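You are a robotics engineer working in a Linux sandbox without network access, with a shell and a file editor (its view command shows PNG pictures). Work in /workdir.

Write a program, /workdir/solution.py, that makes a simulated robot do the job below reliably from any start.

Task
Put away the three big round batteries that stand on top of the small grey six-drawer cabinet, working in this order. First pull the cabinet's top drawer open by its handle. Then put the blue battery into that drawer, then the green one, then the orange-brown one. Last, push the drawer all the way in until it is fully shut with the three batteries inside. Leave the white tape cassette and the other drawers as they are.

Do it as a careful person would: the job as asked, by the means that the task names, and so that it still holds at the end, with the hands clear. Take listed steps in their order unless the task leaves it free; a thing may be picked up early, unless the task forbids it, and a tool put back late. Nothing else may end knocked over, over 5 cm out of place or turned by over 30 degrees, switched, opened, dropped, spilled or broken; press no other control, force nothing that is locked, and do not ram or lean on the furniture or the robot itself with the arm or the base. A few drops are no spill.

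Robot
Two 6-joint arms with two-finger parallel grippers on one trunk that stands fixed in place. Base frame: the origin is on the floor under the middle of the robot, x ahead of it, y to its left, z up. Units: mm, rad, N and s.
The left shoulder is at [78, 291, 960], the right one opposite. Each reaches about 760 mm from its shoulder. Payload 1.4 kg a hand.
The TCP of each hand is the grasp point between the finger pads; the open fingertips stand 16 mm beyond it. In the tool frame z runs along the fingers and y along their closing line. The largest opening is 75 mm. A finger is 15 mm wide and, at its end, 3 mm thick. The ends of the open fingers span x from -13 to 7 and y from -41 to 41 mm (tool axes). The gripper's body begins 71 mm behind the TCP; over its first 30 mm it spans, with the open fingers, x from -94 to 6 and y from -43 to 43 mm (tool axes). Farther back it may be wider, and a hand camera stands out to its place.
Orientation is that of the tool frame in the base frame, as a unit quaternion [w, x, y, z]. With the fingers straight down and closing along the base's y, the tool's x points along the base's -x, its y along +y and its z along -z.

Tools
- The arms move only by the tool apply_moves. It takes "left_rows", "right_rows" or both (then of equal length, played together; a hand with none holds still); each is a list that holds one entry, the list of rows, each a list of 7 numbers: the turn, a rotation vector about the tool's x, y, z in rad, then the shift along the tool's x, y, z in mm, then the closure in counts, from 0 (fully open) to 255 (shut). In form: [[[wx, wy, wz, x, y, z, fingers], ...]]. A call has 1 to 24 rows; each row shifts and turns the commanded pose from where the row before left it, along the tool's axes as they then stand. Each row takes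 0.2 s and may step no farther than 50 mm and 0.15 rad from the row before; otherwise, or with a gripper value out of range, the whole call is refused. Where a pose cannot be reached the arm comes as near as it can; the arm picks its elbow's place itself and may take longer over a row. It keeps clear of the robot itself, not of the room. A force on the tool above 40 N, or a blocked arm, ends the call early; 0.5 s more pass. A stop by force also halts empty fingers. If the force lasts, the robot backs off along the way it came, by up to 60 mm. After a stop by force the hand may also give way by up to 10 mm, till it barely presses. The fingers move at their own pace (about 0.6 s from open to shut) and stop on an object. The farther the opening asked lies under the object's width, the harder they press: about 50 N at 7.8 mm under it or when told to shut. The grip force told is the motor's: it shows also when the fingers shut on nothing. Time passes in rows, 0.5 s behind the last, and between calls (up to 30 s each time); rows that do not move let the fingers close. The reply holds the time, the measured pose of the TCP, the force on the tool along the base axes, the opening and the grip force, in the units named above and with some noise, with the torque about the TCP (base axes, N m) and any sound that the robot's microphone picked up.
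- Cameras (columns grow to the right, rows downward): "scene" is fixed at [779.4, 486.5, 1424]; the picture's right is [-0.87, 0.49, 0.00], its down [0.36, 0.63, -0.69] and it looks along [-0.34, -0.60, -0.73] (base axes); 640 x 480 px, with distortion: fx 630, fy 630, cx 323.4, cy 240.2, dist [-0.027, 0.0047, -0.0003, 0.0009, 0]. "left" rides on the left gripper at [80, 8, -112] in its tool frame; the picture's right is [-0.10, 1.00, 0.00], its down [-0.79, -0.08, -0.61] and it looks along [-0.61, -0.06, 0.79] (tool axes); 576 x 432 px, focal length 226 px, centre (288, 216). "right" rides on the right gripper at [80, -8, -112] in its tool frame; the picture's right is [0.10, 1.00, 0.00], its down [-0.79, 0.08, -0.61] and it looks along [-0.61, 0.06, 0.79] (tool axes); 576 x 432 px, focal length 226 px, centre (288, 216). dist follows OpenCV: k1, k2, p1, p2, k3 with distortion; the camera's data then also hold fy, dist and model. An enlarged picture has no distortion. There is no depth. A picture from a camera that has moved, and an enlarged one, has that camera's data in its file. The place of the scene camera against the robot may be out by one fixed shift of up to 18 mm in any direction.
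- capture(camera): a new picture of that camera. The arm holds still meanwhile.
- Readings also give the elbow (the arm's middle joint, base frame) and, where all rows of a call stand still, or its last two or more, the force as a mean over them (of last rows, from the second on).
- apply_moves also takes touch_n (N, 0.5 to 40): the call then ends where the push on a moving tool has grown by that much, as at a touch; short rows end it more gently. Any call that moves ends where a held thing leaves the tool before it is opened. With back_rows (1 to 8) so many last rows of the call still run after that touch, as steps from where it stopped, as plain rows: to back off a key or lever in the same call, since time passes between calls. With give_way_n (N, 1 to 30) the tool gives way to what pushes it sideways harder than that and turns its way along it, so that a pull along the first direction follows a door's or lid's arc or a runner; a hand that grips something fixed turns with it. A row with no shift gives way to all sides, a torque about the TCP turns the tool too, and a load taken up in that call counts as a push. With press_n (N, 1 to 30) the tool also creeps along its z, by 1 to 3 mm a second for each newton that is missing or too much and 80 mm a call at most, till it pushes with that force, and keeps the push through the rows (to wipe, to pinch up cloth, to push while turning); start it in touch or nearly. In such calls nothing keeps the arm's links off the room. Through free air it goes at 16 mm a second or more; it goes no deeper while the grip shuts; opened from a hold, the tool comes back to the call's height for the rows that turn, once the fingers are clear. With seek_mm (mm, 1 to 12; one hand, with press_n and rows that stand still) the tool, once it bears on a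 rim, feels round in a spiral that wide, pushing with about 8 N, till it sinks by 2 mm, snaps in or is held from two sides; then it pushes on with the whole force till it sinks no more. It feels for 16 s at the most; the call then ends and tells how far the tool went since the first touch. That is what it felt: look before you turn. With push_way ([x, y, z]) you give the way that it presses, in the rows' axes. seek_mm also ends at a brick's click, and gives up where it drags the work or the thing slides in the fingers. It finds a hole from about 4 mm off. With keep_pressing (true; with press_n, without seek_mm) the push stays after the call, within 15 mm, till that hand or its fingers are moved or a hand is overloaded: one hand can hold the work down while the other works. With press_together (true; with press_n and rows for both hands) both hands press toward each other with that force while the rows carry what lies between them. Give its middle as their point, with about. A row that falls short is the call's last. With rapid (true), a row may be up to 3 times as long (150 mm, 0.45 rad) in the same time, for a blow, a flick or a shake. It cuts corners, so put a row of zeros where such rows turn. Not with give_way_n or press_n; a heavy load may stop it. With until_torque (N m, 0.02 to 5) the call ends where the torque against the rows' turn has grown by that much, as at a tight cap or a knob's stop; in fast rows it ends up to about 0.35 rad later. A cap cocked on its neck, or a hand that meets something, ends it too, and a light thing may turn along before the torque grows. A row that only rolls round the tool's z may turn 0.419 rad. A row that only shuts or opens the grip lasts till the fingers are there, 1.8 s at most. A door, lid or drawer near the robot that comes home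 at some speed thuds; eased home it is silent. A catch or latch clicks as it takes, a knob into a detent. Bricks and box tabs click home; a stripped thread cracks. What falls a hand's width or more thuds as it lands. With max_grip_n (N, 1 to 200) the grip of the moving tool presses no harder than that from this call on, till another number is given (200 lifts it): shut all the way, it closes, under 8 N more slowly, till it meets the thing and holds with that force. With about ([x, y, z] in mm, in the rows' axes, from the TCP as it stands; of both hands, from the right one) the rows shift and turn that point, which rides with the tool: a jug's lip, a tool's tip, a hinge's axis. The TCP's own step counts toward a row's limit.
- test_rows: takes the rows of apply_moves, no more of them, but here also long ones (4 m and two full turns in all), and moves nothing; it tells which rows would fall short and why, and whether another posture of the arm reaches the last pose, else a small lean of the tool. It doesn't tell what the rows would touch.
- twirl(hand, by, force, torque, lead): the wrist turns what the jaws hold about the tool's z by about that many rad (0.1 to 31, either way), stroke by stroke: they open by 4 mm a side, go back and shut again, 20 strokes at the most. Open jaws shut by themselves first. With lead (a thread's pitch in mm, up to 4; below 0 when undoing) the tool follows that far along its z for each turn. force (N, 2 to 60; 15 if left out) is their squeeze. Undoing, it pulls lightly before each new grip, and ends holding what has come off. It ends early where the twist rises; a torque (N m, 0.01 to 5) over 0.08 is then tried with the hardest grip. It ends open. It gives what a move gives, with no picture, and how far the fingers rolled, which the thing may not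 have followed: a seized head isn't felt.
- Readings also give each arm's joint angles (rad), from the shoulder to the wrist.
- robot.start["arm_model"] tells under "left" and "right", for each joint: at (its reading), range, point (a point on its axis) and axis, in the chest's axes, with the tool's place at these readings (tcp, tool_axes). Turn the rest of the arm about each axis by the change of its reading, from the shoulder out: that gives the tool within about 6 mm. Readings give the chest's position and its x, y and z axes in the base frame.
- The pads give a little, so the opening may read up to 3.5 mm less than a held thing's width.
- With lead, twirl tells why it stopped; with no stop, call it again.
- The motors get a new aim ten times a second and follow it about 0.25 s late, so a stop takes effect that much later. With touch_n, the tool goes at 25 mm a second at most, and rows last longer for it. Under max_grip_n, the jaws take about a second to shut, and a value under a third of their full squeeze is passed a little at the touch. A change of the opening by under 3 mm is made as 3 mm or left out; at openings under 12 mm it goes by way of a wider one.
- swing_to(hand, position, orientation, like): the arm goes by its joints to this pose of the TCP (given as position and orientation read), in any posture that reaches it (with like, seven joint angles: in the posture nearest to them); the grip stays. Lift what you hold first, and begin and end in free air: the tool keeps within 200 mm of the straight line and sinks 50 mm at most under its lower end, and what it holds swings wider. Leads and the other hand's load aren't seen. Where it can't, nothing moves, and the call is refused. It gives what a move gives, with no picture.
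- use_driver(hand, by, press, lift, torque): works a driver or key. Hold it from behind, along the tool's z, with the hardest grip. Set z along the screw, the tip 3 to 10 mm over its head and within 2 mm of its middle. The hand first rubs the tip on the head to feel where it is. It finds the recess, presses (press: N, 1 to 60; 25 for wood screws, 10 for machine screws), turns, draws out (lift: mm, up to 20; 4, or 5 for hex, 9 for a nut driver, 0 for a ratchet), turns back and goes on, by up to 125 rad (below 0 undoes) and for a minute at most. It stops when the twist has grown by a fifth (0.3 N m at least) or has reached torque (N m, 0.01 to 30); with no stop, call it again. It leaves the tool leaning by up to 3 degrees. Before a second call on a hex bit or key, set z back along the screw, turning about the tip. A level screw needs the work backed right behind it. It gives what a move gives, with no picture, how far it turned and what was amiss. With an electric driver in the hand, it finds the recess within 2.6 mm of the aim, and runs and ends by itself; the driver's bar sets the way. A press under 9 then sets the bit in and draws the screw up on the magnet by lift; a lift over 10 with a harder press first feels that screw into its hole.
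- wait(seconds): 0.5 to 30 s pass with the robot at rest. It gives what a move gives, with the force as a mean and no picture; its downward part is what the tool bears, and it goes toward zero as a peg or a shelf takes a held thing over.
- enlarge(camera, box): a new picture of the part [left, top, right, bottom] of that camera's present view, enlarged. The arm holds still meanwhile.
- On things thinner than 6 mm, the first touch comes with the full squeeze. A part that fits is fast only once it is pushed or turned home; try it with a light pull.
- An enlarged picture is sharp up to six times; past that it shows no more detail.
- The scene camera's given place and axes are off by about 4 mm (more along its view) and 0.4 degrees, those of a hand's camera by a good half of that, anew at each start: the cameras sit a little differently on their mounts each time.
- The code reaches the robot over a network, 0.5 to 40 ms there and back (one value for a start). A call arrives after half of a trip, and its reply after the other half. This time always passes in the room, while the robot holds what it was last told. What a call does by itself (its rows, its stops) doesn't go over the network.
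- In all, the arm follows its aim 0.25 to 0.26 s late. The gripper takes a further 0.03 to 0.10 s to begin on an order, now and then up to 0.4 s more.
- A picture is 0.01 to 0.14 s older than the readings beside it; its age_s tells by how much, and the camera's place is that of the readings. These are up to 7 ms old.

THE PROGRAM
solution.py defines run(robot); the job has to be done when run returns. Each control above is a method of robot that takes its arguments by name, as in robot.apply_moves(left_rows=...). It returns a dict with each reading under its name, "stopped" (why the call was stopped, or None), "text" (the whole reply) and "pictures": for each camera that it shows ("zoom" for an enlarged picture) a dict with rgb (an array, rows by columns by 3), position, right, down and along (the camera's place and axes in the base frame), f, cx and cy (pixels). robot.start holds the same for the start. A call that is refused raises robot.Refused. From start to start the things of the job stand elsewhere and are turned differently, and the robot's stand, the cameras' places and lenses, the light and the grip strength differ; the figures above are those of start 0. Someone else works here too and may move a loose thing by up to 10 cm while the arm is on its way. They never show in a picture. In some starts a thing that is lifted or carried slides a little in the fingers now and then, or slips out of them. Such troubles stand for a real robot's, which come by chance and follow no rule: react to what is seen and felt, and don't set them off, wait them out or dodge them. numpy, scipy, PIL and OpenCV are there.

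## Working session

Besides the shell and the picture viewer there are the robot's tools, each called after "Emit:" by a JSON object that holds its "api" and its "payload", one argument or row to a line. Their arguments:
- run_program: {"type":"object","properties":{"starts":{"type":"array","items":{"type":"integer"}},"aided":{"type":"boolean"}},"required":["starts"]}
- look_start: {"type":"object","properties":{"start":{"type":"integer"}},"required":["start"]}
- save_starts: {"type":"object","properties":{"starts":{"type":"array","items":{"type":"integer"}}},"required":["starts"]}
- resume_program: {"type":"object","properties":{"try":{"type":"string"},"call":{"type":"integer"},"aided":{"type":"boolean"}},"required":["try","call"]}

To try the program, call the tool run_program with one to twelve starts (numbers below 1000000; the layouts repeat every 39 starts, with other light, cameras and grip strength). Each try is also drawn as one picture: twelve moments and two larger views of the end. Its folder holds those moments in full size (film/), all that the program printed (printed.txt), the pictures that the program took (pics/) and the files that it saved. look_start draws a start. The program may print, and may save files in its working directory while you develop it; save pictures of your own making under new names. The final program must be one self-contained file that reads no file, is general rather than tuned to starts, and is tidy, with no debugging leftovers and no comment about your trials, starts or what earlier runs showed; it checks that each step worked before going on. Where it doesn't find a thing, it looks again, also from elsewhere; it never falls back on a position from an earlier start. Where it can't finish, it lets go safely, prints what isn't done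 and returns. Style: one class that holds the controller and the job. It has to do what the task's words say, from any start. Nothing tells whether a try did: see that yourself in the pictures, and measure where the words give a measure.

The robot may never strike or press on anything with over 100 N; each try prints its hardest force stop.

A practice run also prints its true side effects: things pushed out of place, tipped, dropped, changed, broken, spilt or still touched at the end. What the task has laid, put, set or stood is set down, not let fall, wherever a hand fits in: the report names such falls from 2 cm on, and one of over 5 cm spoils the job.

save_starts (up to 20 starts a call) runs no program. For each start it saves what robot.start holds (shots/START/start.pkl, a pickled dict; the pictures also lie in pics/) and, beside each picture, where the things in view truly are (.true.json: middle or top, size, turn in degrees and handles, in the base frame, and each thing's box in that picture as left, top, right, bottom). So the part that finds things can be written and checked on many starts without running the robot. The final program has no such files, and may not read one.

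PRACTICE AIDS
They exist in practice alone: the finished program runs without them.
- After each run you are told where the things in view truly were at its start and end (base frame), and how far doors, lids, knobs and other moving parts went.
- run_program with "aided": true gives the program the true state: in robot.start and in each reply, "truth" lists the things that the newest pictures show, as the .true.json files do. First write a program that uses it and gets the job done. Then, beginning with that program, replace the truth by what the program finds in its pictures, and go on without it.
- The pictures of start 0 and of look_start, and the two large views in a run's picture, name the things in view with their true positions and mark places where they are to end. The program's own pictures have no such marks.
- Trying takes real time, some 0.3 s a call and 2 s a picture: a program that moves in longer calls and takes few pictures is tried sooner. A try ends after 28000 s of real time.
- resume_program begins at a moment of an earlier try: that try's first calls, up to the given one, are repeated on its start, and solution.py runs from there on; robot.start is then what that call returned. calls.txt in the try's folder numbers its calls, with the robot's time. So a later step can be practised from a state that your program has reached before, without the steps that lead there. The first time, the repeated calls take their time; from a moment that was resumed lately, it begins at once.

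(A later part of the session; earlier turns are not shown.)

```bash
cd /workdir && ls && cat build.sh && wc -l src/* && mkdir -p ckpt/05 && cp src/* ckpt/05/
```

```text
__pycache__
build.sh
chk.py
ckpt
dbg.py
devwrap.py
e1.py
e2.py
ed.py
g1.py
g2.py
kin.py
lib0.py
lib1.py
m1.py
m10.py
m2.py
m3.py
m4.py
m5.py
m6.py
m7.py
m8.py
m9.py
mont.py
pics
runs
shots
solution.py
src
start0
summ.py
t1.py
t10.py
t2.py
t3.py
t4.py
t5.py
t6.py
t7.py
t8.py
t9.py
tr.sh
v
x1.py
x2.py
x3.py
x4.py
x5.py
x6.py
x7.py
xlib.py
#!/bin/bash
# build.sh -> final solution.py ; build.sh dev [extra.py] -> with tracing wrapper (trace.txt, log.pkl in the run folder)
cd /workdir; cat src/[a-y]_*.py > solution.py
if [ "$1" = dev ]; then cat devwrap.py $2 >> solution.py; fi
python3 -m py_compile solution.py
  114 src/a_base.py
   50 src/b_view.py
  198 src/c_cab.py
  152 src/d_cells.py
   91 src/e_arm.py
  319 src/f_ctl.py
  226 src/g_plan.py
  387 src/h_job.py
 1537 total
```

```bash
cd /workdir && cat src/a_base.py src/e_arm.py src/f_ctl.py
```

```text
"""Put three batteries away in the top drawer of the small grey cabinet."""
import contextlib
import functools
import itertools
import re
from types import SimpleNamespace

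import cv2
import numpy as np
from scipy.ndimage import gaussian_filter1d
from scipy.optimize import least_squares
from scipy.spatial.transform import Rotation

X, Y, Z = np.eye(3)
HANDS = ("left", "right")

# The cabinet's frame (mm): origin on the floor under the middle of its front, x into it, z up.
HALF_WIDTH, DEPTH, TOP = 140.0, 400.0, 620.0
SEAM_Y = 118.0
DRAWER_TOP, DRAWER_PITCH = 600.0, 96.0
PANEL = 15.0
INNER_Y, WALL_TOP, FLOOR = 100.0, 574.0, 516.0
HANDLE_OUT, HANDLE_Z, BAR = 40.0, 552.0, 13.0

# The batteries, in the order of the task, with the shares of red, green and blue in their bands.
COLOURS = {"blue": (0.19, 0.29, 0.52), "green": (0.25, 0.48, 0.27), "orange-brown": (0.55, 0.28, 0.17)}
CELL_RADIUS, CELL_LENGTH = 16.5, 60.0
BAND_RADIUS, BAND_HALF, BAND_MIDDLE = 16.8, 19.3, 36.7
CASSETTE_LABEL, CASSETTE_RADIUS, CASSETTE_HEIGHT = (0.46, 0.43, 0.11), 52.0, 20.0

# The arms (mm): links, the TCP from the wrist's centre, the hand camera's housing.
SHOULDER_OUT, UPPER_ARM, FOREARM, WRIST_LINK, FOREARM_BEND = 20.0, 264.0, 252.24, 74.0, 0.2402
FULL_STRETCH = UPPER_ARM + FOREARM
TCP_FROM_WRIST = np.array([44.0, 0.0, 166.4])
CAMERA_HOUSING = np.array([87.0, 0.0, -121.0])
FULL_OPENING, FINGER_END = 75.0, 16.0
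FRICTION_LAG = np.array([0.003, 0.011, 0.006, 0.006, 0.007, 0.006])


# ------------------------------------------------------------------ poses

def turn(rotvec):
    rotvec = np.asarray(rotvec, float)
    return Rotation.from_rotvec(rotvec.reshape(-1, 3)).as_matrix().reshape(rotvec.shape + (3,))


def turn_about(axis, angle):
    return turn(np.asarray(angle, float)[..., None] * axis)


def rotvec_of(matrix):
    return Rotation.from_matrix(matrix).as_rotvec()


def unit(v):
    return v / np.maximum(np.linalg.norm(v, axis=-1, keepdims=True), 1e-9)


def grid(*values):
    """All combinations of the values, one to a row."""
    return np.array(list(itertools.product(*values)), float)


def pose(position, axes):
    position, axes = np.asarray(position, float), np.asarray(axes, float)
    out = np.zeros(np.broadcast_shapes(position.shape[:-1], axes.shape[:-2]) + (4, 4))
    out[..., :3, :3], out[..., :3, 3], out[..., 3, 3] = axes, position, 1
    return out


def inverse(frame):
    return pose(-frame[:3, :3].T @ frame[:3, 3], frame[:3, :3].T)


def carry(frame, points):
    """Points given in `frame`, in the frame that `frame` is given in."""
    return np.asarray(points, float) @ frame[:3, :3].T + frame[:3, 3]


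def nudged(frame, shift, rotvec=(0, 0, 0)):
    """`frame` shifted, and turned about its own origin, along the outer axes."""
    return pose(frame[..., :3, 3] + shift, turn(rotvec) @ frame[..., :3, :3])


def difference(frame, other):
    """The shift and the turn that take `other` to `frame`."""
    return np.r_[frame[:3, 3] - other[:3, 3], rotvec_of(frame[:3, :3] @ other[:3, :3].T)]


def is_near(frame, other, distance, angle=np.inf):
    change = difference(frame, other)
    return np.linalg.norm(change[:3]) < distance and np.linalg.norm(change[3:]) < angle


def halfway(frame, other):
    return nudged(frame, *np.split(difference(other, frame) / 2, 2))


def aim(heading, tilt):
    """Tool axes with the fingers raised from straight down toward a heading, closing level."""
    return turn_about(Z, heading) @ turn_about(Y, np.pi - np.asarray(tilt))


def along_path(corners, step, angle=0.12):
    """Poses at even steps along straight legs, without the first corner."""
    poses = []
    for a, b in zip(corners, corners[1:]):
        change = difference(b, a)
        count = int(np.ceil(max(np.linalg.norm(change[:3]) / step, np.linalg.norm(change[3:]) / angle, 1)))
        part = np.arange(1, count + 1)[:, None] / count
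        poses.append(nudged(a, part * change[:3], part * change[3:]))
    return np.concatenate(poses)


# ------------------------------------------------------------------ the arm and the gripper

def arm_posture(shoulder, tools):
    """For tool poses in the base frame: the six joint angles, the stretch, and each joint's twist at the TCP."""
    position, axes = tools[..., :3, 3], tools[..., :3, :3]
    wrist = position - axes @ TCP_FROM_WRIST
    out = wrist - shoulder
    heading = np.arctan2(out[..., 1], out[..., 0])
    plane = turn_about(Z, heading)
    local = np.swapaxes(plane, -1, -2) @ axes
    pitch = np.arctan2(local[..., 0, 2], local[..., 2, 2]) % (2 * np.pi)
    ahead = np.hypot(out[..., 0], out[..., 1]) - SHOULDER_OUT - WRIST_LINK * np.sin(pitch)
    up = out[..., 2] - WRIST_LINK * np.cos(pitch)
    stretch = np.hypot(ahead, up)
    bend = np.arccos(np.clip((stretch ** 2 - UPPER_ARM ** 2 - FOREARM ** 2) / (2 * UPPER_ARM * FOREARM), -1, 1))
    lift = np.arctan2(ahead, up) - np.arctan2(FOREARM * np.sin(bend), UPPER_ARM + FOREARM * np.cos(bend))
    elbow = bend + FOREARM_BEND
    angles = np.stack([heading, lift, elbow, pitch - lift - elbow, np.arcsin(np.clip(-local[..., 1, 2], -1, 1)),
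                       np.arctan2(local[..., 1, 0], local[..., 1, 1])], -1)

    def in_plane(angle):
        return np.sin(angle)[..., None] * plane[..., 0] + np.cos(angle)[..., None] * Z

    upper = shoulder + SHOULDER_OUT * plane[..., 0]
    joints = [(shoulder, plane[..., 2]), (upper, plane[..., 1]), (upper + UPPER_ARM * in_plane(lift), plane[..., 1]),
              (wrist - WRIST_LINK * in_plane(pitch), plane[..., 1]), (wrist, in_plane(pitch + np.pi / 2)),
              (wrist, axes[..., 2])]
    twists = [np.concatenate([np.cross(axis, position - point), axis], -1) for point, axis in joints]
    return angles, stretch, np.stack(twists, -1)


def finger_points(opening):
    """Points on the two fingers, in the tool's frame."""
    points = []
    for z, back, thickness in ((16, -11, 3.5), (5, -18, 6.5), (-6, -27, 10), (-17, -36, 14), (-28, -45, 20),
                               (-40, -64, 28.5), (-58, -94, 28.5)):
        for x in np.linspace(7, back, 2 + (-back) // 24):
            points += [(x, opening / 2, z), (x, opening / 2 + thickness, z)]
    return np.array(points), np.array(points) * [1, -1, 1]


def gripper_balls(hand, opening):
    """Balls (x, y, z, radius) that make up the gripper with its camera, in the tool's frame."""
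    housing = CAMERA_HOUSING + (8 if hand == "left" else -8) * Y
    corners = housing + grid((-12, 12), (-12, 12), (-12, 12)) @ turn_about(Y, -0.66).T
    points = np.concatenate([*finger_points(opening), corners])
    balls = [np.c_[points, np.zeros(len(points))], [[*housing, 13]],
             grid((-2, -44, -86), np.arange(-50, 51, 20), [-68], [9]),
             grid(np.arange(0, 71, 17), [housing[1]], [-118], [8]),
             grid([-44], [0], (-100, -130, -166, -200), [33]), [[-112, 0, -166, 44]]]
    return np.concatenate(balls)


def cell_balls(cell):
    """Balls that outline a battery: along its middle, and points round both rims."""
    ring = CELL_RADIUS * np.c_[DIRECTIONS[::4], np.zeros(8)]
    low, high = -BAND_MIDDLE, CELL_LENGTH - BAND_MIDDLE
    points = np.concatenate([ring + low * Z, ring + high * Z, [(low + CELL_RADIUS) * Z, (high - CELL_RADIUS) * Z]])
    return np.c_[carry(cell, points), np.r_[np.zeros(16), CELL_RADIUS, CELL_RADIUS]]


def clearance(tools, balls, boxes, cylinders):
    """For each tool pose, the least gap between the balls and the boxes and cylinders (pose, radius, low, high)."""
    tools = tools.astype(np.float32)
    points = balls[:, :3].astype(np.float32) @ np.swapaxes(tools[..., :3, :3], -1, -2) + tools[..., None, :3, 3]

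    def gap(outside):
        return np.sqrt(sum(np.maximum(d, 0) ** 2 for d in outside)) + np.minimum(np.maximum.reduce(outside), 0)

    least = np.full(points.shape[:-1], 1e3, np.float32)
    for low, high in np.asarray(boxes, np.float32):
        outside = [np.maximum(low[i] - points[..., i], points[..., i] - high[i]) for i in range(3)]
        least = np.minimum(least, gap(outside))
    for frame, radius, low, high in cylinders:
        x, y, z = np.moveaxis((points - frame[:3, 3].astype(np.float32)) @ frame[:3, :3].astype(np.float32), -1, 0)
        least = np.minimum(least, gap([np.hypot(x, y) - radius, np.maximum(low - z, z - high)]))
    return (least - balls[:, 3]).min(-1)


def hide_gripper(view, mount, opening, border=4.0):
    """Take the gripper out of the free part of a hand camera's picture; `mount` is the camera in the tool's frame."""
    covered = np.zeros(view["free"].shape, np.uint8)
    for finger in finger_points(opening):
        for z0, z1 in itertools.pairwise(np.unique(finger[:, 2])):
            part = finger[(finger[:, 2] == z0) | (finger[:, 2] == z1)]
            cv2.fillConvexPoly(covered, cv2.convexHull(project(view, mount, part).astype(np.int32)), 1)
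    body = grid((-94, 8), (-60, 60), (-57, -125))
    cv2.fillConvexPoly(covered, cv2.convexHull(project(view, mount, body).astype(np.int32)), 1)
    view["free"] &= cv2.distanceTransform(1 - covered, cv2.DIST_L2, 3) > border * view["f"] / 140


class BatteryJob:
    """The robot's controller and the job. Poses are true ones in the cabinet's frame unless said otherwise."""

    # Where the parts of the calibration lie in the state: the cabinet (x, y, heading), the scene
    # camera (shift, turn), and for each arm its joints' offsets and the tool's further shift and turn.
    PARTS = {"cabinet": slice(0, 3), "scene": slice(3, 9), "left": slice(9, 21), "right": slice(21, 33)}
    SIGMAS = np.r_[60, 60, 0.12, [11] * 3, [0.006] * 3, ([0.016] * 3 + [0.036] * 3 + [4] * 3 + [0.008] * 3) * 2]
    DRIFT = {"scene": np.repeat([0.7, 0.0005], 3), "hand": np.repeat([0, 1.2, 0.006], [6, 3, 3])}

    CATCH_RANGE, OPEN_ENOUGH, WIDE_OPEN = 22.0, 120.0, 260.0
    LOOKOUT_REACH = 350.0
    RISES = (22, 40, 60, 82, 105)
    REST_ROWS = 3
    STEADY_MARGIN = 2.3
    LEAST_SLACK = 4.0
    FIRM_BITE = 6.0
    WORTH_CLEARING = 12.0
    LIGHT_GRIP = 7.0
    WRIST_NEAREST = 250.0

    def __init__(self, robot):
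        self.robot, self.reading = robot, robot.start
        self.command, self.opening, self.shoulder, self.limits, self.mount, self.first_twists = ({} for _ in range(6))
        chest = np.array(robot.start["chest position"])
        for hand in HANDS:
            model = robot.start["arm_model"][hand]
            self.command[hand] = self.read_pose(hand)
            self.opening[hand] = robot.start[hand + "_width"]
            self.shoulder[hand] = chest + [*model["point"][0][:2], model["point"][1][2]]
            self.first_twists[hand] = arm_posture(self.shoulder[hand], self.command[hand])[2]
            ranges = np.delete(model["range"], 2, axis=0)
            ranges[0], ranges[2, 0], ranges[4] = (-2.0, 2.0), -np.inf, ranges[4] - np.pi / 2
            self.limits[hand] = ranges.T
            self.mount[hand] = inverse(self.command[hand]) @ make_view(robot.start["pictures"][hand])["camera"]
        self.scene = make_view(robot.start["pictures"]["scene"])
        self.lens = {"scene": self.scene, **{hand: make_view(robot.start["pictures"][hand]) for hand in HANDS}}
        self.state, self.covariance = np.zeros(len(self.SIGMAS)), np.diag(self.SIGMAS ** 2)
        self.slide, self.cells, self.cassette = 0.0, {}, None
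        self.sighted = dict.fromkeys(HANDS, np.zeros(3))
        self.hold, self.grey, self.misses, self.moved = None, {}, [], []

    # -------------------------------------------------------------- readings and their correction

    def read_pose(self, hand):
        """The tool's pose as the motors tell it, in the base frame."""
        w, x, y, z = self.reading[hand + "_orientation"]
        return pose(self.reading[hand + "_position"], Rotation.from_quat([x, y, z, w]).as_matrix())

    def width(self, hand):
        return self.reading[hand + "_width"]

    def cabinet(self, state=None):
        x, y, heading = (self.state if state is None else state)[self.PARTS["cabinet"]]
        return pose([x, y, 0], turn_about(Z, heading))

    def reading_error(self, hand, read, state):
        """The shift and the turn from tool poses as read to the true ones; the shift grows from the first pose on."""
        offsets = state[self.PARTS[hand]]
        twist = arm_posture(self.shoulder[hand], read)[2] @ offsets[:6]
        shift = twist[..., :3] - self.first_twists[hand][:3] @ offsets[:6] + offsets[6:9] + self.sighted[hand]
        return shift, twist[..., 3:] + read[..., :3, :3] @ offsets[9:]

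    def true_pose(self, hand, read=None, state=None):
        read = self.read_pose(hand) if read is None else read
        state = self.state if state is None else state
        return inverse(self.cabinet(state)) @ nudged(read, *self.reading_error(hand, read, state))

    def as_read(self, hand, tools):
        """What the motors would tell with the tool at these poses."""
        read = true = self.cabinet() @ tools
        for _ in range(2):
            shift, rotvec = self.reading_error(hand, read, self.state)
            read = nudged(true, -shift, -rotvec)
        return read

    def stretch_limit(self, hand, tools):
        """How near its full stretch the arm stays steady round these poses (mm): how much farther out
        than they it can go, and the margin that is left there as read."""
        read, true = (FULL_STRETCH - arm_posture(self.shoulder[hand], poses)[1]
                      for poses in (self.as_read(hand, tools), self.cabinet() @ tools))
        least = np.maximum(np.abs(read - true) / 2 + 0.8, self.STEADY_MARGIN)
        left = least * (1 - (read - true) / (2 * least + 1.3)) ** 2
        return true - left, least

    def room(self, hand, tools):
        """How far these poses leave the joints from their ends (rad) and the arm from its reach (mm)."""
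        angles = arm_posture(self.shoulder[hand], self.as_read(hand, tools))[0]
        low, high = self.limits[hand]
        return np.minimum(angles - low, high - angles).min(-1), self.stretch_limit(hand, tools)[0]

    def shoulder_at(self, hand):
        return carry(inverse(self.cabinet()), self.shoulder[hand])

    def heading_to(self, hand, points):
        out = points - self.shoulder_at(hand)
        return np.arctan2(out[..., 1], out[..., 0])

    # -------------------------------------------------------------- moving

    def rows_for(self, hand, path):
        """The rows that take the command through poses as read."""
        closure = round(255 * (1 - self.opening[hand] / FULL_OPENING))
        steps = [inverse(a) @ b for a, b in zip([self.command[hand], *path], path)]
        return [[*rotvec_of(step[:3, :3]).tolist(), *step[:3, 3].tolist(), closure] for step in steps]

    def within_reach(self, hand, read, margin):
        """Poses as read, drawn back on the level as far as it takes to leave that margin from full stretch."""
        for _ in range(4):
            excess = np.maximum(arm_posture(self.shoulder[hand], read)[1] - FULL_STRETCH + margin, 0)
            read = nudged(read, -excess[..., None] * unit((read[..., :3, 3] - self.shoulder[hand]) * [1, 1, 0]))
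        return read

    def eased(self, hand, path):
        """A path with its rows halved wherever a stretched arm's elbow would turn so fast that the hand sways."""
        for _ in range(5):
            bend = arm_posture(self.shoulder[hand], np.array(path))[0][:, 2] - FOREARM_BEND
            for i in np.flatnonzero(np.abs(np.diff(np.log(bend + 0.2))) > 0.1)[::-1]:
                path.insert(i + 1, halfway(path[i], path[i + 1]))
        return path

    def leading(self, hand, corners, step):
        """Commands that run ahead of a path by as much as the joints' friction will hold the tool back."""
        path = np.array([self.read_pose(hand), *along_path([self.read_pose(hand), *corners], step)])
        angles, _, twists = arm_posture(self.shoulder[hand], path)
        lead = (twists[1:] @ (FRICTION_LAG * np.tanh(np.diff(angles, axis=0) / 0.004))[..., None])[..., 0]
        return nudged(path[1:], lead[:, :3], lead[:, 3:])

    def play(self, hand, corners, step=48.0, margin=STEADY_MARGIN, **options):
        """Take the command through poses as read and let the arm come to rest. Returns why it ended early, if so."""
        corners = self.within_reach(hand, np.array(corners), margin) if len(corners) else [self.command[hand]]
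        path = along_path([self.command[hand], *corners], step, 0.145)
        path = self.eased(hand, [self.command[hand], *path])[1:] + [path[-1]] * self.REST_ROWS
        for first in range(0, len(path), 24):
            part = path[first:first + 24]
            self.reading = self.robot.apply_moves(**{hand + "_rows": [self.rows_for(hand, part)]}, **options)
            short = [text for key, text in self.reading.items() if "out of reach" in key]
            if self.reading["stopped"] or short:
                trouble = self.reading["stopped"] or short[0]
                self.command[hand] = self.read_pose(hand)
                if not self.reading["stopped"]:
                    self.hold_here(hand)
                return trouble
            self.command[hand] = part[-1]
        return None

    def hold_here(self, hand):
        """Set the command to the pose as read; where a row has fallen short, it isn't known."""
        with contextlib.suppress(self.robot.Refused):
            self.reading = self.robot.swing_to(
                hand=hand, position=list(self.reading[hand + "_position"]),
                orientation=list(self.reading[hand + "_orientation"]), like=list(self.reading[hand + "_joint angles"]))

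    def move(self, hand, corners, step=38.0):
        trouble = self.play(hand, self.leading(hand, self.as_read(hand, np.array(corners)), step))
        if trouble:
            raise InterruptedError(f"the {hand} arm was stopped: {trouble}")

    def shift(self, hand, by, step=20.0, margin=STEADY_MARGIN):
        """Shift the command, so that what it already makes up for stays made up for."""
        return self.play(hand, [nudged(self.command[hand], self.cabinet()[:3, :3] @ by)], step, margin)

    def bend_wrist(self, hand, aside, rise, margin):
        """Move the TCP along its closing line and up by the first and the fourth joint, leaving the elbow at rest."""
        path, count = [self.command[hand]], int(np.hypot(aside, rise) // 4) + 1
        for _ in range(count):
            twists = arm_posture(self.shoulder[hand], path[-1])[2][:, [0, 3]]
            angles = np.linalg.solve([path[-1][:3, 1] @ twists[:3], twists[2]], [aside / count, rise / count])
            path.append(nudged(path[-1], *np.split(twists @ angles, 2)))
        self.play(hand, path[1:], margin=margin)

    def settle(self, hand, target, tolerance=1.5, tries=4):
        """Make up for the joints' friction until the tool is at the target."""
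        goal = self.as_read(hand, target)
        for _ in range(tries):
            miss = difference(goal, self.read_pose(hand))
            command = nudged(self.command[hand], miss[:3], 0.5 * miss[3:])
            if np.linalg.norm(miss[:3]) < tolerance or np.linalg.norm(command[:3, 3] - goal[:3, 3]) > 22:
                break
            self.play(hand, [command])
        return np.linalg.norm(difference(goal, self.read_pose(hand))[:3])

    def grip(self, hand, opening, force=200.0):
        """Open or shut the fingers and wait for them."""
        self.opening[hand] = opening
        self.play(hand, [], max_grip_n=force)
        return self.width(hand)

    def first_short_row(self, hand, corners):
        """The index of the first of these poses that the robot says it cannot get to, else their number."""
        reply = self.robot.test_rows(**{hand + "_rows": [self.rows_for(hand, self.as_read(hand, np.array(corners)))]})
        short = [text for key, text in reply.items() if "fall short" in key and "row" in str(text)]
        return int(re.search(r"\d+", short[0]).group()) - 1 if short else len(corners)

    def can_pass(self, hand, corners):
        return self.first_short_row(hand, corners) == len(corners)

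    # -------------------------------------------------------------- seeing

    def camera_of(self, view, state=None):
        state = self.state if state is None else state
        if view["name"] == "scene":
            offsets = state[self.PARTS["scene"]]
            return inverse(self.cabinet(state)) @ nudged(view["camera"], offsets[:3], offsets[3:])
        mount = self.mount[view["name"]]
        return self.true_pose(view["name"], view["camera"] @ inverse(mount), state) @ mount

    def picture(self, name, around=None, size=None):
        """A new picture, enlarged to about `size` mm around a point of the cabinet's frame if one is given."""
        box = None
        if around is not None:
            lens = self.lens[name]
            camera = self.camera_of(lens) if name == "scene" else self.true_pose(name) @ self.mount[name]
            frame = np.array(lens["free"].shape[::-1])
            part = size * lens["f"] / np.linalg.norm(around - camera[:3, 3]) / frame[0]
            half = np.clip(part, 0.2, 1) * frame / 2
            middle = np.clip(project(lens, camera, around), half, frame - half)
            if part < 0.9 and np.isfinite(middle).all():
                box = [int(v) for v in (*(middle - half), *(middle + half))]
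        reply = self.robot.enlarge(camera=name, box=box) if box else self.robot.capture(camera=name)
        view = make_view(reply["pictures"]["zoom" if box else name], name)
        if name != "scene":
            hide_gripper(view, self.mount[name], self.width(name))
        return view

    def calibrate(self, view, start=None):
        """Correct the state by where the cabinet's edges lie in a picture. Returns their support, 0 if too weak."""
        name, part = view["name"], self.PARTS[view["name"]]
        self.sighted[name], covariance = np.zeros(3), self.covariance.copy()
        covariance[part, part] += np.diag(self.DRIFT["scene" if name == "scene" else "hand"] ** 2)
        expected = self.camera_of(view)
        slopes = np.zeros((6, len(self.state)))
        for i in np.r_[self.PARTS["cabinet"], part]:
            probe = 0.01 * self.SIGMAS[i]
            slopes[:, i] = difference(self.camera_of(view, self.state + probe * np.eye(len(self.state))[i]),
                                      expected) / probe
        spread = slopes @ covariance @ slopes.T
        if start is None:
            camera, support, share, information = track_camera(view, expected, self.slide, spread)
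        else:
            pieces = edge_pieces(start[:3, 3], self.slide)
            camera, support, share, information = refine_camera(view, start, pieces, expected, np.linalg.inv(spread))
        if support < 15 or share < 0.5:
            return 0.0
        gain = covariance @ slopes.T @ np.linalg.inv(spread)
        for _ in range(2):
            self.state = self.state + gain @ difference(camera, self.camera_of(view))
        self.covariance = covariance + gain @ (np.linalg.inv(information) - spread) @ gain.T
        return support

    def look(self, name, around=None, size=None):
        view = self.picture(name, around, size)
        view["support"] = self.calibrate(view)
        return view

    def look_round(self):
        """Pictures of the cabinet's top and the drawer by all cameras."""
        middle = np.array([(DEPTH - self.slide) / 2, 0, TOP])
        return [self.look(name, middle, 650 + self.slide) for name in ("scene", *HANDS)]

    def hide_others(self, view, camera, name, blobs, within=np.inf):
        """The picture with the other batteries not free round the blobs of this one, since they may hide a part."""
        covered = np.zeros(view["free"].shape, np.uint8)
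        ring = (CELL_RADIUS + 3) * np.c_[DIRECTIONS, np.zeros(len(DIRECTIONS))]
        rims = np.concatenate([ring + z * Z for z in np.linspace(-BAND_MIDDLE, CELL_LENGTH - BAND_MIDDLE + 3, 8)])
        for other, cell in self.cells.items():
            pixels = project(view, camera, carry(cell, rims))
            pixels = pixels[np.isfinite(pixels).all(1)]
            if other != name and len(pixels) > 2 and np.linalg.norm((cell - camera)[:3, 3]) < within:
                cv2.fillConvexPoly(covered, cv2.convexHull(pixels.astype(np.int32)), 1)
        for blob in blobs:
            cv2.fillConvexPoly(covered, blob.astype(np.int32), 0)
        return dict(view, free=view["free"] & (covered == 0))

    def best_cell(self, name, views):
        """The battery at rest that best explains all the pictures, or None."""
        seen = []
        for view in views:
            camera = self.camera_of(view)
            blobs = colour_blobs(view, COLOURS[name], grey_of(view, camera))
            seen.append((self.hide_others(view, camera, name, blobs), camera, blobs))
        best, most = None, 0.6
        for view, camera, blobs in seen:
            for cell in cell_guesses(view, camera, blobs, self.slide):
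                score = sum(max((overlap(v, c, blob, cell, self.slide) for blob in b), default=0) for v, c, b in seen)
                score *= (1.0 if is_standing(cell) else 0.93) * (0.95 if self.is_news(name, cell, 20) else 1.0)
                if score > most:
                    best, most = cell, score
        return best

    def is_news(self, name, cell, distance):
        """Whether a battery wasn't known to be within that distance of there."""
        return name not in self.cells or np.linalg.norm((cell - self.cells[name])[:3, 3]) > distance

    def note_things(self, views):
        """Note where the batteries and the cassette are. Returns the names of the batteries seen."""
        for _ in range(2):
            found = {name: cell for name in COLOURS if (cell := self.best_cell(name, views)) is not None}
            changed = any(self.is_news(name, cell, 5) for name, cell in found.items())
            self.cells.update(found)
            if not changed:
                break
        labels = []
        for view in views:
            camera = self.camera_of(view)
            for blob in colour_blobs(view, CASSETTE_LABEL, grey_of(view, camera)):
                spot, area = blob_spot(view, camera, blob, TOP + CASSETTE_HEIGHT)
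                if 500 < area < 5000 and over(TOP, spot, 0, 0):
                    labels.append((cv2.contourArea(blob.astype(np.float32)), spot))
        if labels:
            self.cassette = max(labels, key=lambda label: label[0])[1]
        return set(found)

    def measure_slide(self, views):
        """How far the pictures show the drawer drawn out, by the dark gap behind its front; None if there is none."""
        cameras = [self.camera_of(view) for view in views]
        slides = np.arange(PANEL + 8, 330)
        steps = [np.mean([step_across(v, c, PANEL - slide) for v, c in zip(views, cameras)]) for slide in slides]
        return float(slides[np.argmax(steps)]) if max(steps) > 0.4 else None
```

```bash
cd /workdir && cat src/g_plan.py
```

```text
    # -------------------------------------------------------------- planning

    def cylinders(self, without=None, margin=0.0):
        """The loose things, as `clearance` takes them."""
        things = [(cell, CELL_RADIUS + margin, -BAND_MIDDLE - (0 if is_standing(cell) else 1),
                   CELL_LENGTH - BAND_MIDDLE + (1 if is_standing(cell) else 14))
                  for name, cell in self.cells.items() if name != without]
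        if self.cassette is not None:
            things.append((pose(self.cassette, np.eye(3)), CASSETTE_RADIUS + margin, -CASSETTE_HEIGHT, 0))
        return things

    def boxes(self):
        """The cabinet, the drawer and its handle."""
        handle = [(-self.slide - HANDLE_OUT - BAR / 2, -62, HANDLE_Z - 9), (-self.slide, 62, HANDLE_Z + 9)]
        return np.concatenate([cabinet_boxes(self.slide), [handle]])

    def route(self, hand, start, goal, balls, name):
        """Corners of a way up, across and down for a held battery: the lowest one that is clear and within reach."""
        level = max(start[2, 3], goal[2, 3])
        across = unit(np.cross(Z, goal[:3, 3] - start[:3, 3]))
        for rise, aside in itertools.product(self.RISES, (0, 50, -50, 100, -100)):
            a, b = (nudged(end, (level + rise - end[2, 3]) * Z) for end in (start, goal))
            corners = [a, nudged(halfway(a, b), aside * across), b]
            if aside and abs(corners[1][1, 3]) > INNER_Y:
                continue
            path = along_path([a, *corners], 12)
            joints, stretch = self.room(hand, path)
            if (joints.min() > 0.03 and stretch.min() > 1
                    and clearance(path, balls, self.boxes(), self.cylinders(name)).min() > self.RISES[0] - 6):
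                return [*corners, goal]
        return None

    def grasp_choices(self, hand, cell):
        """Tool poses that would take a battery, with how far the fingers' ends pass its widest part."""
        if is_standing(cell):
            headings = self.heading_to(hand, cell[:3, 3]) + np.radians([-4, 4, *np.arange(-70, 71, 10)])
            kinds = [(tilt, 16, 15) for tilt in (10, 18, 25, 32, 38, 44, 49, 54, 59)]
            kinds += [(tilt, 10, 12) for tilt in (54, 59, 63)]
            headings, tilts, bites, depths = np.array([(heading, *kind) for heading in headings for kind in kinds]).T
            spots = cell[:3, 3] + (CELL_LENGTH - BAND_MIDDLE - depths[:, None]) * Z
        else:
            along = np.arctan2(cell[1, 2], cell[0, 2])
            headings, tilts, bites = grid(along + np.arange(4) * np.pi / 2, range(-30, 51, 10), (9, 6)).T
            spots = cell[:3, 3]
        axes = aim(headings, np.radians(tilts))
        tools = pose(spots - (FINGER_END - bites[:, None]) * axes[..., 2], axes)
        keep = self.room(hand, tools)[1] > self.LEAST_SLACK
        return tools[keep], bites[keep]

    def stretched_choices(self, hand, cell):
        """The same for the arm at the end of its reach: the farther the battery, the flatter and higher the fingers."""
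        headings = self.heading_to(hand, cell[:3, 3]) + np.radians(np.arange(-15, 16, 3))
        kinds = (49, 25), (54, 24), (57, 22), (60, 19), (63, 15), (66, 11), (68, 8), (70, 4)
        headings, tilts, depths = np.array([(heading, *kind) for heading in headings for kind in kinds]).T
        axes = aim(headings, np.radians(tilts))
        ends = cell[:3, 3] + (CELL_LENGTH - BAND_MIDDLE - depths[:, None]) * Z
        tools, bites = pose(ends - FINGER_END * axes[..., 2], axes), 0
        for _ in range(3):
            spare = self.stretch_limit(hand, tools)[0]
            tools, bites = nudged(tools, spare[:, None] * unit(axes[..., 2] * [1, 1, 0])), bites + spare
        keep = (bites > -12) & (bites < 18) & is_standing(cell)
        return tools[keep], bites[keep]

    def hover_over(self, hand, grasps):
        """Poses behind and above grasps, with all of the gripper higher than the batteries."""
        balls = gripper_balls(hand, FULL_OPENING)
        lowest = (grasps[..., 2:3, :3] @ balls[:, :3].T - balls[:, 3]).min(-1) + grasps[..., 2:3, 3]
        rise = np.maximum(TOP + CELL_LENGTH + 18 - lowest, 50)
        return nudged(grasps, rise * Z - 25 * grasps[..., :3, 2] * [1, 1, 0])

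    def grasp_plans(self, hand, name):
        """The feasible ways for a hand to take a battery, as (merit, tool pose, tilt, bite, opening)."""
        cell, plans = self.cells[name], []
        tools, bites = map(np.concatenate, zip(self.grasp_choices(hand, cell), self.stretched_choices(hand, cell)))
        if not len(tools):
            return plans
        tilts = np.round(np.degrees(np.arccos(-tools[:, 2, 2])))
        widths = np.array([width_across(tool, cell) for tool in tools])
        joints, stretch = self.room(hand, tools)
        hovers = self.hover_over(hand, tools)
        joints = np.minimum(joints, self.room(hand, hovers)[0])
        way = tools + np.array([0, 0.25, 0.5, 0.75])[:, None, None, None] * (hovers - tools)
        sight = np.c_[np.linspace(self.mount[hand][:3, 3], np.zeros(3), 8)[:6], np.zeros(6)]
        worth = 0.6 * np.clip(clearance(tools, sight, [], self.cylinders(name)), -15, 18)
        for missed in self.misses:
            if missed.hand == hand and np.linalg.norm((missed.tool - cell)[:3, 3]) < 50:
                worth -= 8 * (0.4 + (((tools - missed.tool)[:, :3, :3] ** 2).sum((1, 2)) < 0.06))
        for opening in (FULL_OPENING, 58.0):
            balls = gripper_balls(hand, opening)
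            beside = clearance(way, balls, [], self.cylinders(name)).min(0)
            gaps = np.minimum(beside, clearance(tools, balls, self.boxes(), []) + 3)
            merits = (worth + 1.5 * np.minimum(np.minimum(gaps, beside - 10 * (stretch < self.LEAST_SLACK)), 16)
                      + 25 * np.minimum(joints, 0.25) - 0.12 * np.abs(tilts - 20)
                      + np.interp(stretch, [1, self.LEAST_SLACK, 20], [0, 6, 12])
                      + np.interp(bites, [-30, 0, 10, 15], [-120, 0, 32, 38])
                      + np.interp(tools[:, 2, 3] - cell[2, 3], [12, 26], [0, -12]) + 0.15 * opening - 0.3 * widths)
            plans += [(merits[i], tools[i], tilts[i], bites[i], opening)
                      for i in np.flatnonzero((gaps > 4) & (joints > 0.06) & (opening > widths + 12))]
        return sorted(plans, key=lambda plan: -plan[0])

    def resting(self, cell):
        """The battery's axes, turned the least that lets it stand or lie flat."""
        axis = cell[:3, 2]
        wanted = np.sign(axis[2]) * Z if is_standing(cell) else unit(axis * [1, 1, 0])
        return turn(unit(np.cross(axis, wanted)) * np.arccos(np.clip(axis @ wanted, -1, 1))) @ cell[:3, :3]

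    def place_plans(self, hand, name, tool, cell, opening, level):
        """Where a battery, held as `cell` in `tool`, can be set down on the drawer's floor or
        the cabinet's top, as (merit, tool pose, battery pose), best first."""
        standing = is_standing(cell)
        height = level + rest_height(standing)
        if level == FLOOR:
            spots = grid(np.arange(-28, PANEL - self.slide + 25, -14), np.arange(-70, 71, 14), [height])
        else:
            spots = grid(np.arange(40, 260, 20), np.arange(-100, 101, 20), [height])
        if not len(spots):
            return []
        held = inverse(tool) @ cell
        axes = self.resting(cell)
        closing = (axes @ held[:3, :3].T)[:, 1]
        turns = (self.heading_to(hand, spots)[:, None] + np.radians(np.arange(-50, 51, 10))
                 - np.arctan2(-closing[0], closing[1]))
        cells = pose(spots[:, None], turn_about(Z, turns) @ axes).reshape(-1, 4, 4)
        tools = cells @ inverse(held)
        joints, stretch = self.room(hand, tools)
        wrists = carry(self.cabinet(), tools[:, :3, 3] - tools[:, :3, :3] @ TCP_FROM_WRIST)
        keep = (joints > 0.1) & (stretch > 6) & (wrists[:, 0] > self.WRIST_NEAREST)
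        if not keep.any():
            return []
        cells, tools, joints, stretch = cells[keep], tools[keep], joints[keep], stretch[keep]
        things, balls = self.cylinders(name), gripper_balls(hand, opening)
        gaps = clearance(tools, balls, [], things)
        for rise in (0, 25, 50) if level == FLOOR else (0,):
            gaps = np.minimum(gaps, clearance(nudged(tools, rise * Z), balls, self.boxes(), []) + 12 * (level == TOP))
        outline = cell_balls(np.eye(4))
        beside = clearance(cells, outline, [], things)
        gaps = np.minimum(gaps, beside)
        merits = 1.5 * np.minimum(gaps, 18) + 0.2 * np.minimum(stretch, 25) + 25 * np.minimum(joints, 0.3)
        spots = cells[:, :3, 3]
        if level == FLOOR:
            walls = clearance(nudged(cells, 40 * Z), outline, self.boxes(), [])
            gaps = np.minimum(gaps, walls)
            merits += 0.5 * np.minimum(walls, 24) + 0.03 * np.abs(spots[:, 1]) + 0.015 * spots[:, 0]
        else:
            nearest = np.min([np.linalg.norm((spots - self.shoulder_at(h))[:, :2], axis=1) for h in HANDS], axis=0)
            lanes = [(nudged(other, by * unit((self.shoulder_at(h) - other[:3, 3]) * [1, 1, 0])), *shape)
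                     for other, *shape in things if not in_drawer(other) and other[2, 3] > TOP + CASSETTE_HEIGHT
                     for h in HANDS for by in (60, 120)]
            merits += 0.3 * np.minimum(beside, 70) + 0.3 * np.minimum(clearance(cells, outline, [], lanes), 50)
            merits -= 0.15 * nearest
        return [(merits[i], tools[i], cells[i]) for i in np.argsort(-merits)[:40] if gaps[i] > 7]

    def plan_pick(self, name, hands=HANDS):
        """The best way to take a battery, or None."""
        cell, plans = self.cells[name], []
        for hand in hands:
            tried = set()
            for merit, tool, tilt, bite, opening in self.grasp_plans(hand, name):
                kind = tilt, width_across(tool, cell)
                if kind in tried or len(tried) == 5:
                    continue
                tried.add(kind)
                places = bite >= self.FIRM_BITE and self.place_plans(
                    hand, name, tool, cell, self.release_opening(tool, cell), FLOOR)
                plans.append(SimpleNamespace(name=name, hand=hand, tool=tool, bite=bite, opening=opening,
                                             merit=merit + (places[0][0] if places else 20)))
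        return max(plans, key=lambda plan: plan.merit, default=None)

    def ease_of_taking(self, name, without=None):
        """The merit of the best grasp of a battery, if need be with another one out of the way."""
        cells = self.cells
        self.cells = {other: cell for other, cell in cells.items() if other != without}
        merit = max((plan[0] for hand in HANDS for plan in self.grasp_plans(hand, name)), default=-200)
        self.cells = cells
        return merit

    def next_pick(self, name):
        """A plan to take this battery, or first an easier one that is too much in its way; None if there is none."""
        wanted = self.ease_of_taking(name) + max(self.WORTH_CLEARING - 7 * len(self.misses), 4)
        in_the_way = [other for other, cell in self.cells.items() if other not in (name, *self.moved)
                      and not in_drawer(cell) and self.ease_of_taking(name, other) > wanted]
        plans = filter(None, map(self.plan_pick, [name, *in_the_way]))
        return max(plans, key=lambda plan: plan.merit, default=None)

    def release_opening(self, tool, cell):
        return min(width_across(tool, cell) + 21, FULL_OPENING)

    def handle_pose(self, slide, roll, lean):
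        """The grip on the handle: one finger behind the bar, leaning away from the cabinet while that is near."""
        tilt = np.radians(np.interp(slide, [0, 20, 130], [35, 35, 10]))
        axes = aim(0, tilt) @ turn_about(Z, roll) @ turn_about(Y, lean)
        return pose([-slide - HANDLE_OUT, 0, HANDLE_Z] - 2 * axes[:, 2], axes)

    def handle_approach(self, grip):
        """From well above the handle to just before the fingers are round it."""
        if grip[0, 3] > -120:
            before = nudged(grip, -45 * unit(grip[:3, 2] - 0.3 * Z))
            offsets = (-10, 130), (-5, 20)
        else:
            before = nudged(grip, -50 * unit(grip[:3, 2] * [0.4, 1, 1]))
            offsets = (80, 130), (2, 12)
        return [*(nudged(before, [x, 0, TOP + z - before[2, 3]]) for x, z in offsets), before]

    def plan_handle(self, slides):
        """The hand and the grip that can take the drawer farthest through these slides and get away from it,
        as (hand, roll, lean, how many of the slides), or None."""
        ranked = []
        for hand, roll, lean in itertools.product(HANDS, np.radians([-90, 90]), np.radians([0, -12, 12, -24, 24])):
            grips = [self.handle_pose(slide, roll, lean) for slide in slides]
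            ways = np.array([[*self.handle_approach(grip), grip] for grip in grips])
            joints, stretch = (room.min(1) for room in self.room(hand, ways))
            fine = np.cumprod((joints > 0.12) & (stretch > 8)).sum()
            if fine > 1:
                merit = min(joints[:fine].min(), 0.3) + min(stretch[:fine].min(), 30) / 100 - 0.3 * abs(lean)
                ranked.append((merit, hand, roll, lean, ways[:fine]))
        best, most = None, 1
        for _, hand, roll, lean, ways in sorted(ranked, key=lambda plan: -plan[0]):
            count = len(ways)
            if count > most:
                count = self.first_short_row(hand, [*ways[0, :3], *ways[:, 3]]) - 3
            while count > most and not self.can_pass(hand, along_path(ways[count - 1], 25)):
                count -= 1
            if count > most:
                best, most = (hand, roll, lean, count), count
        return best
```

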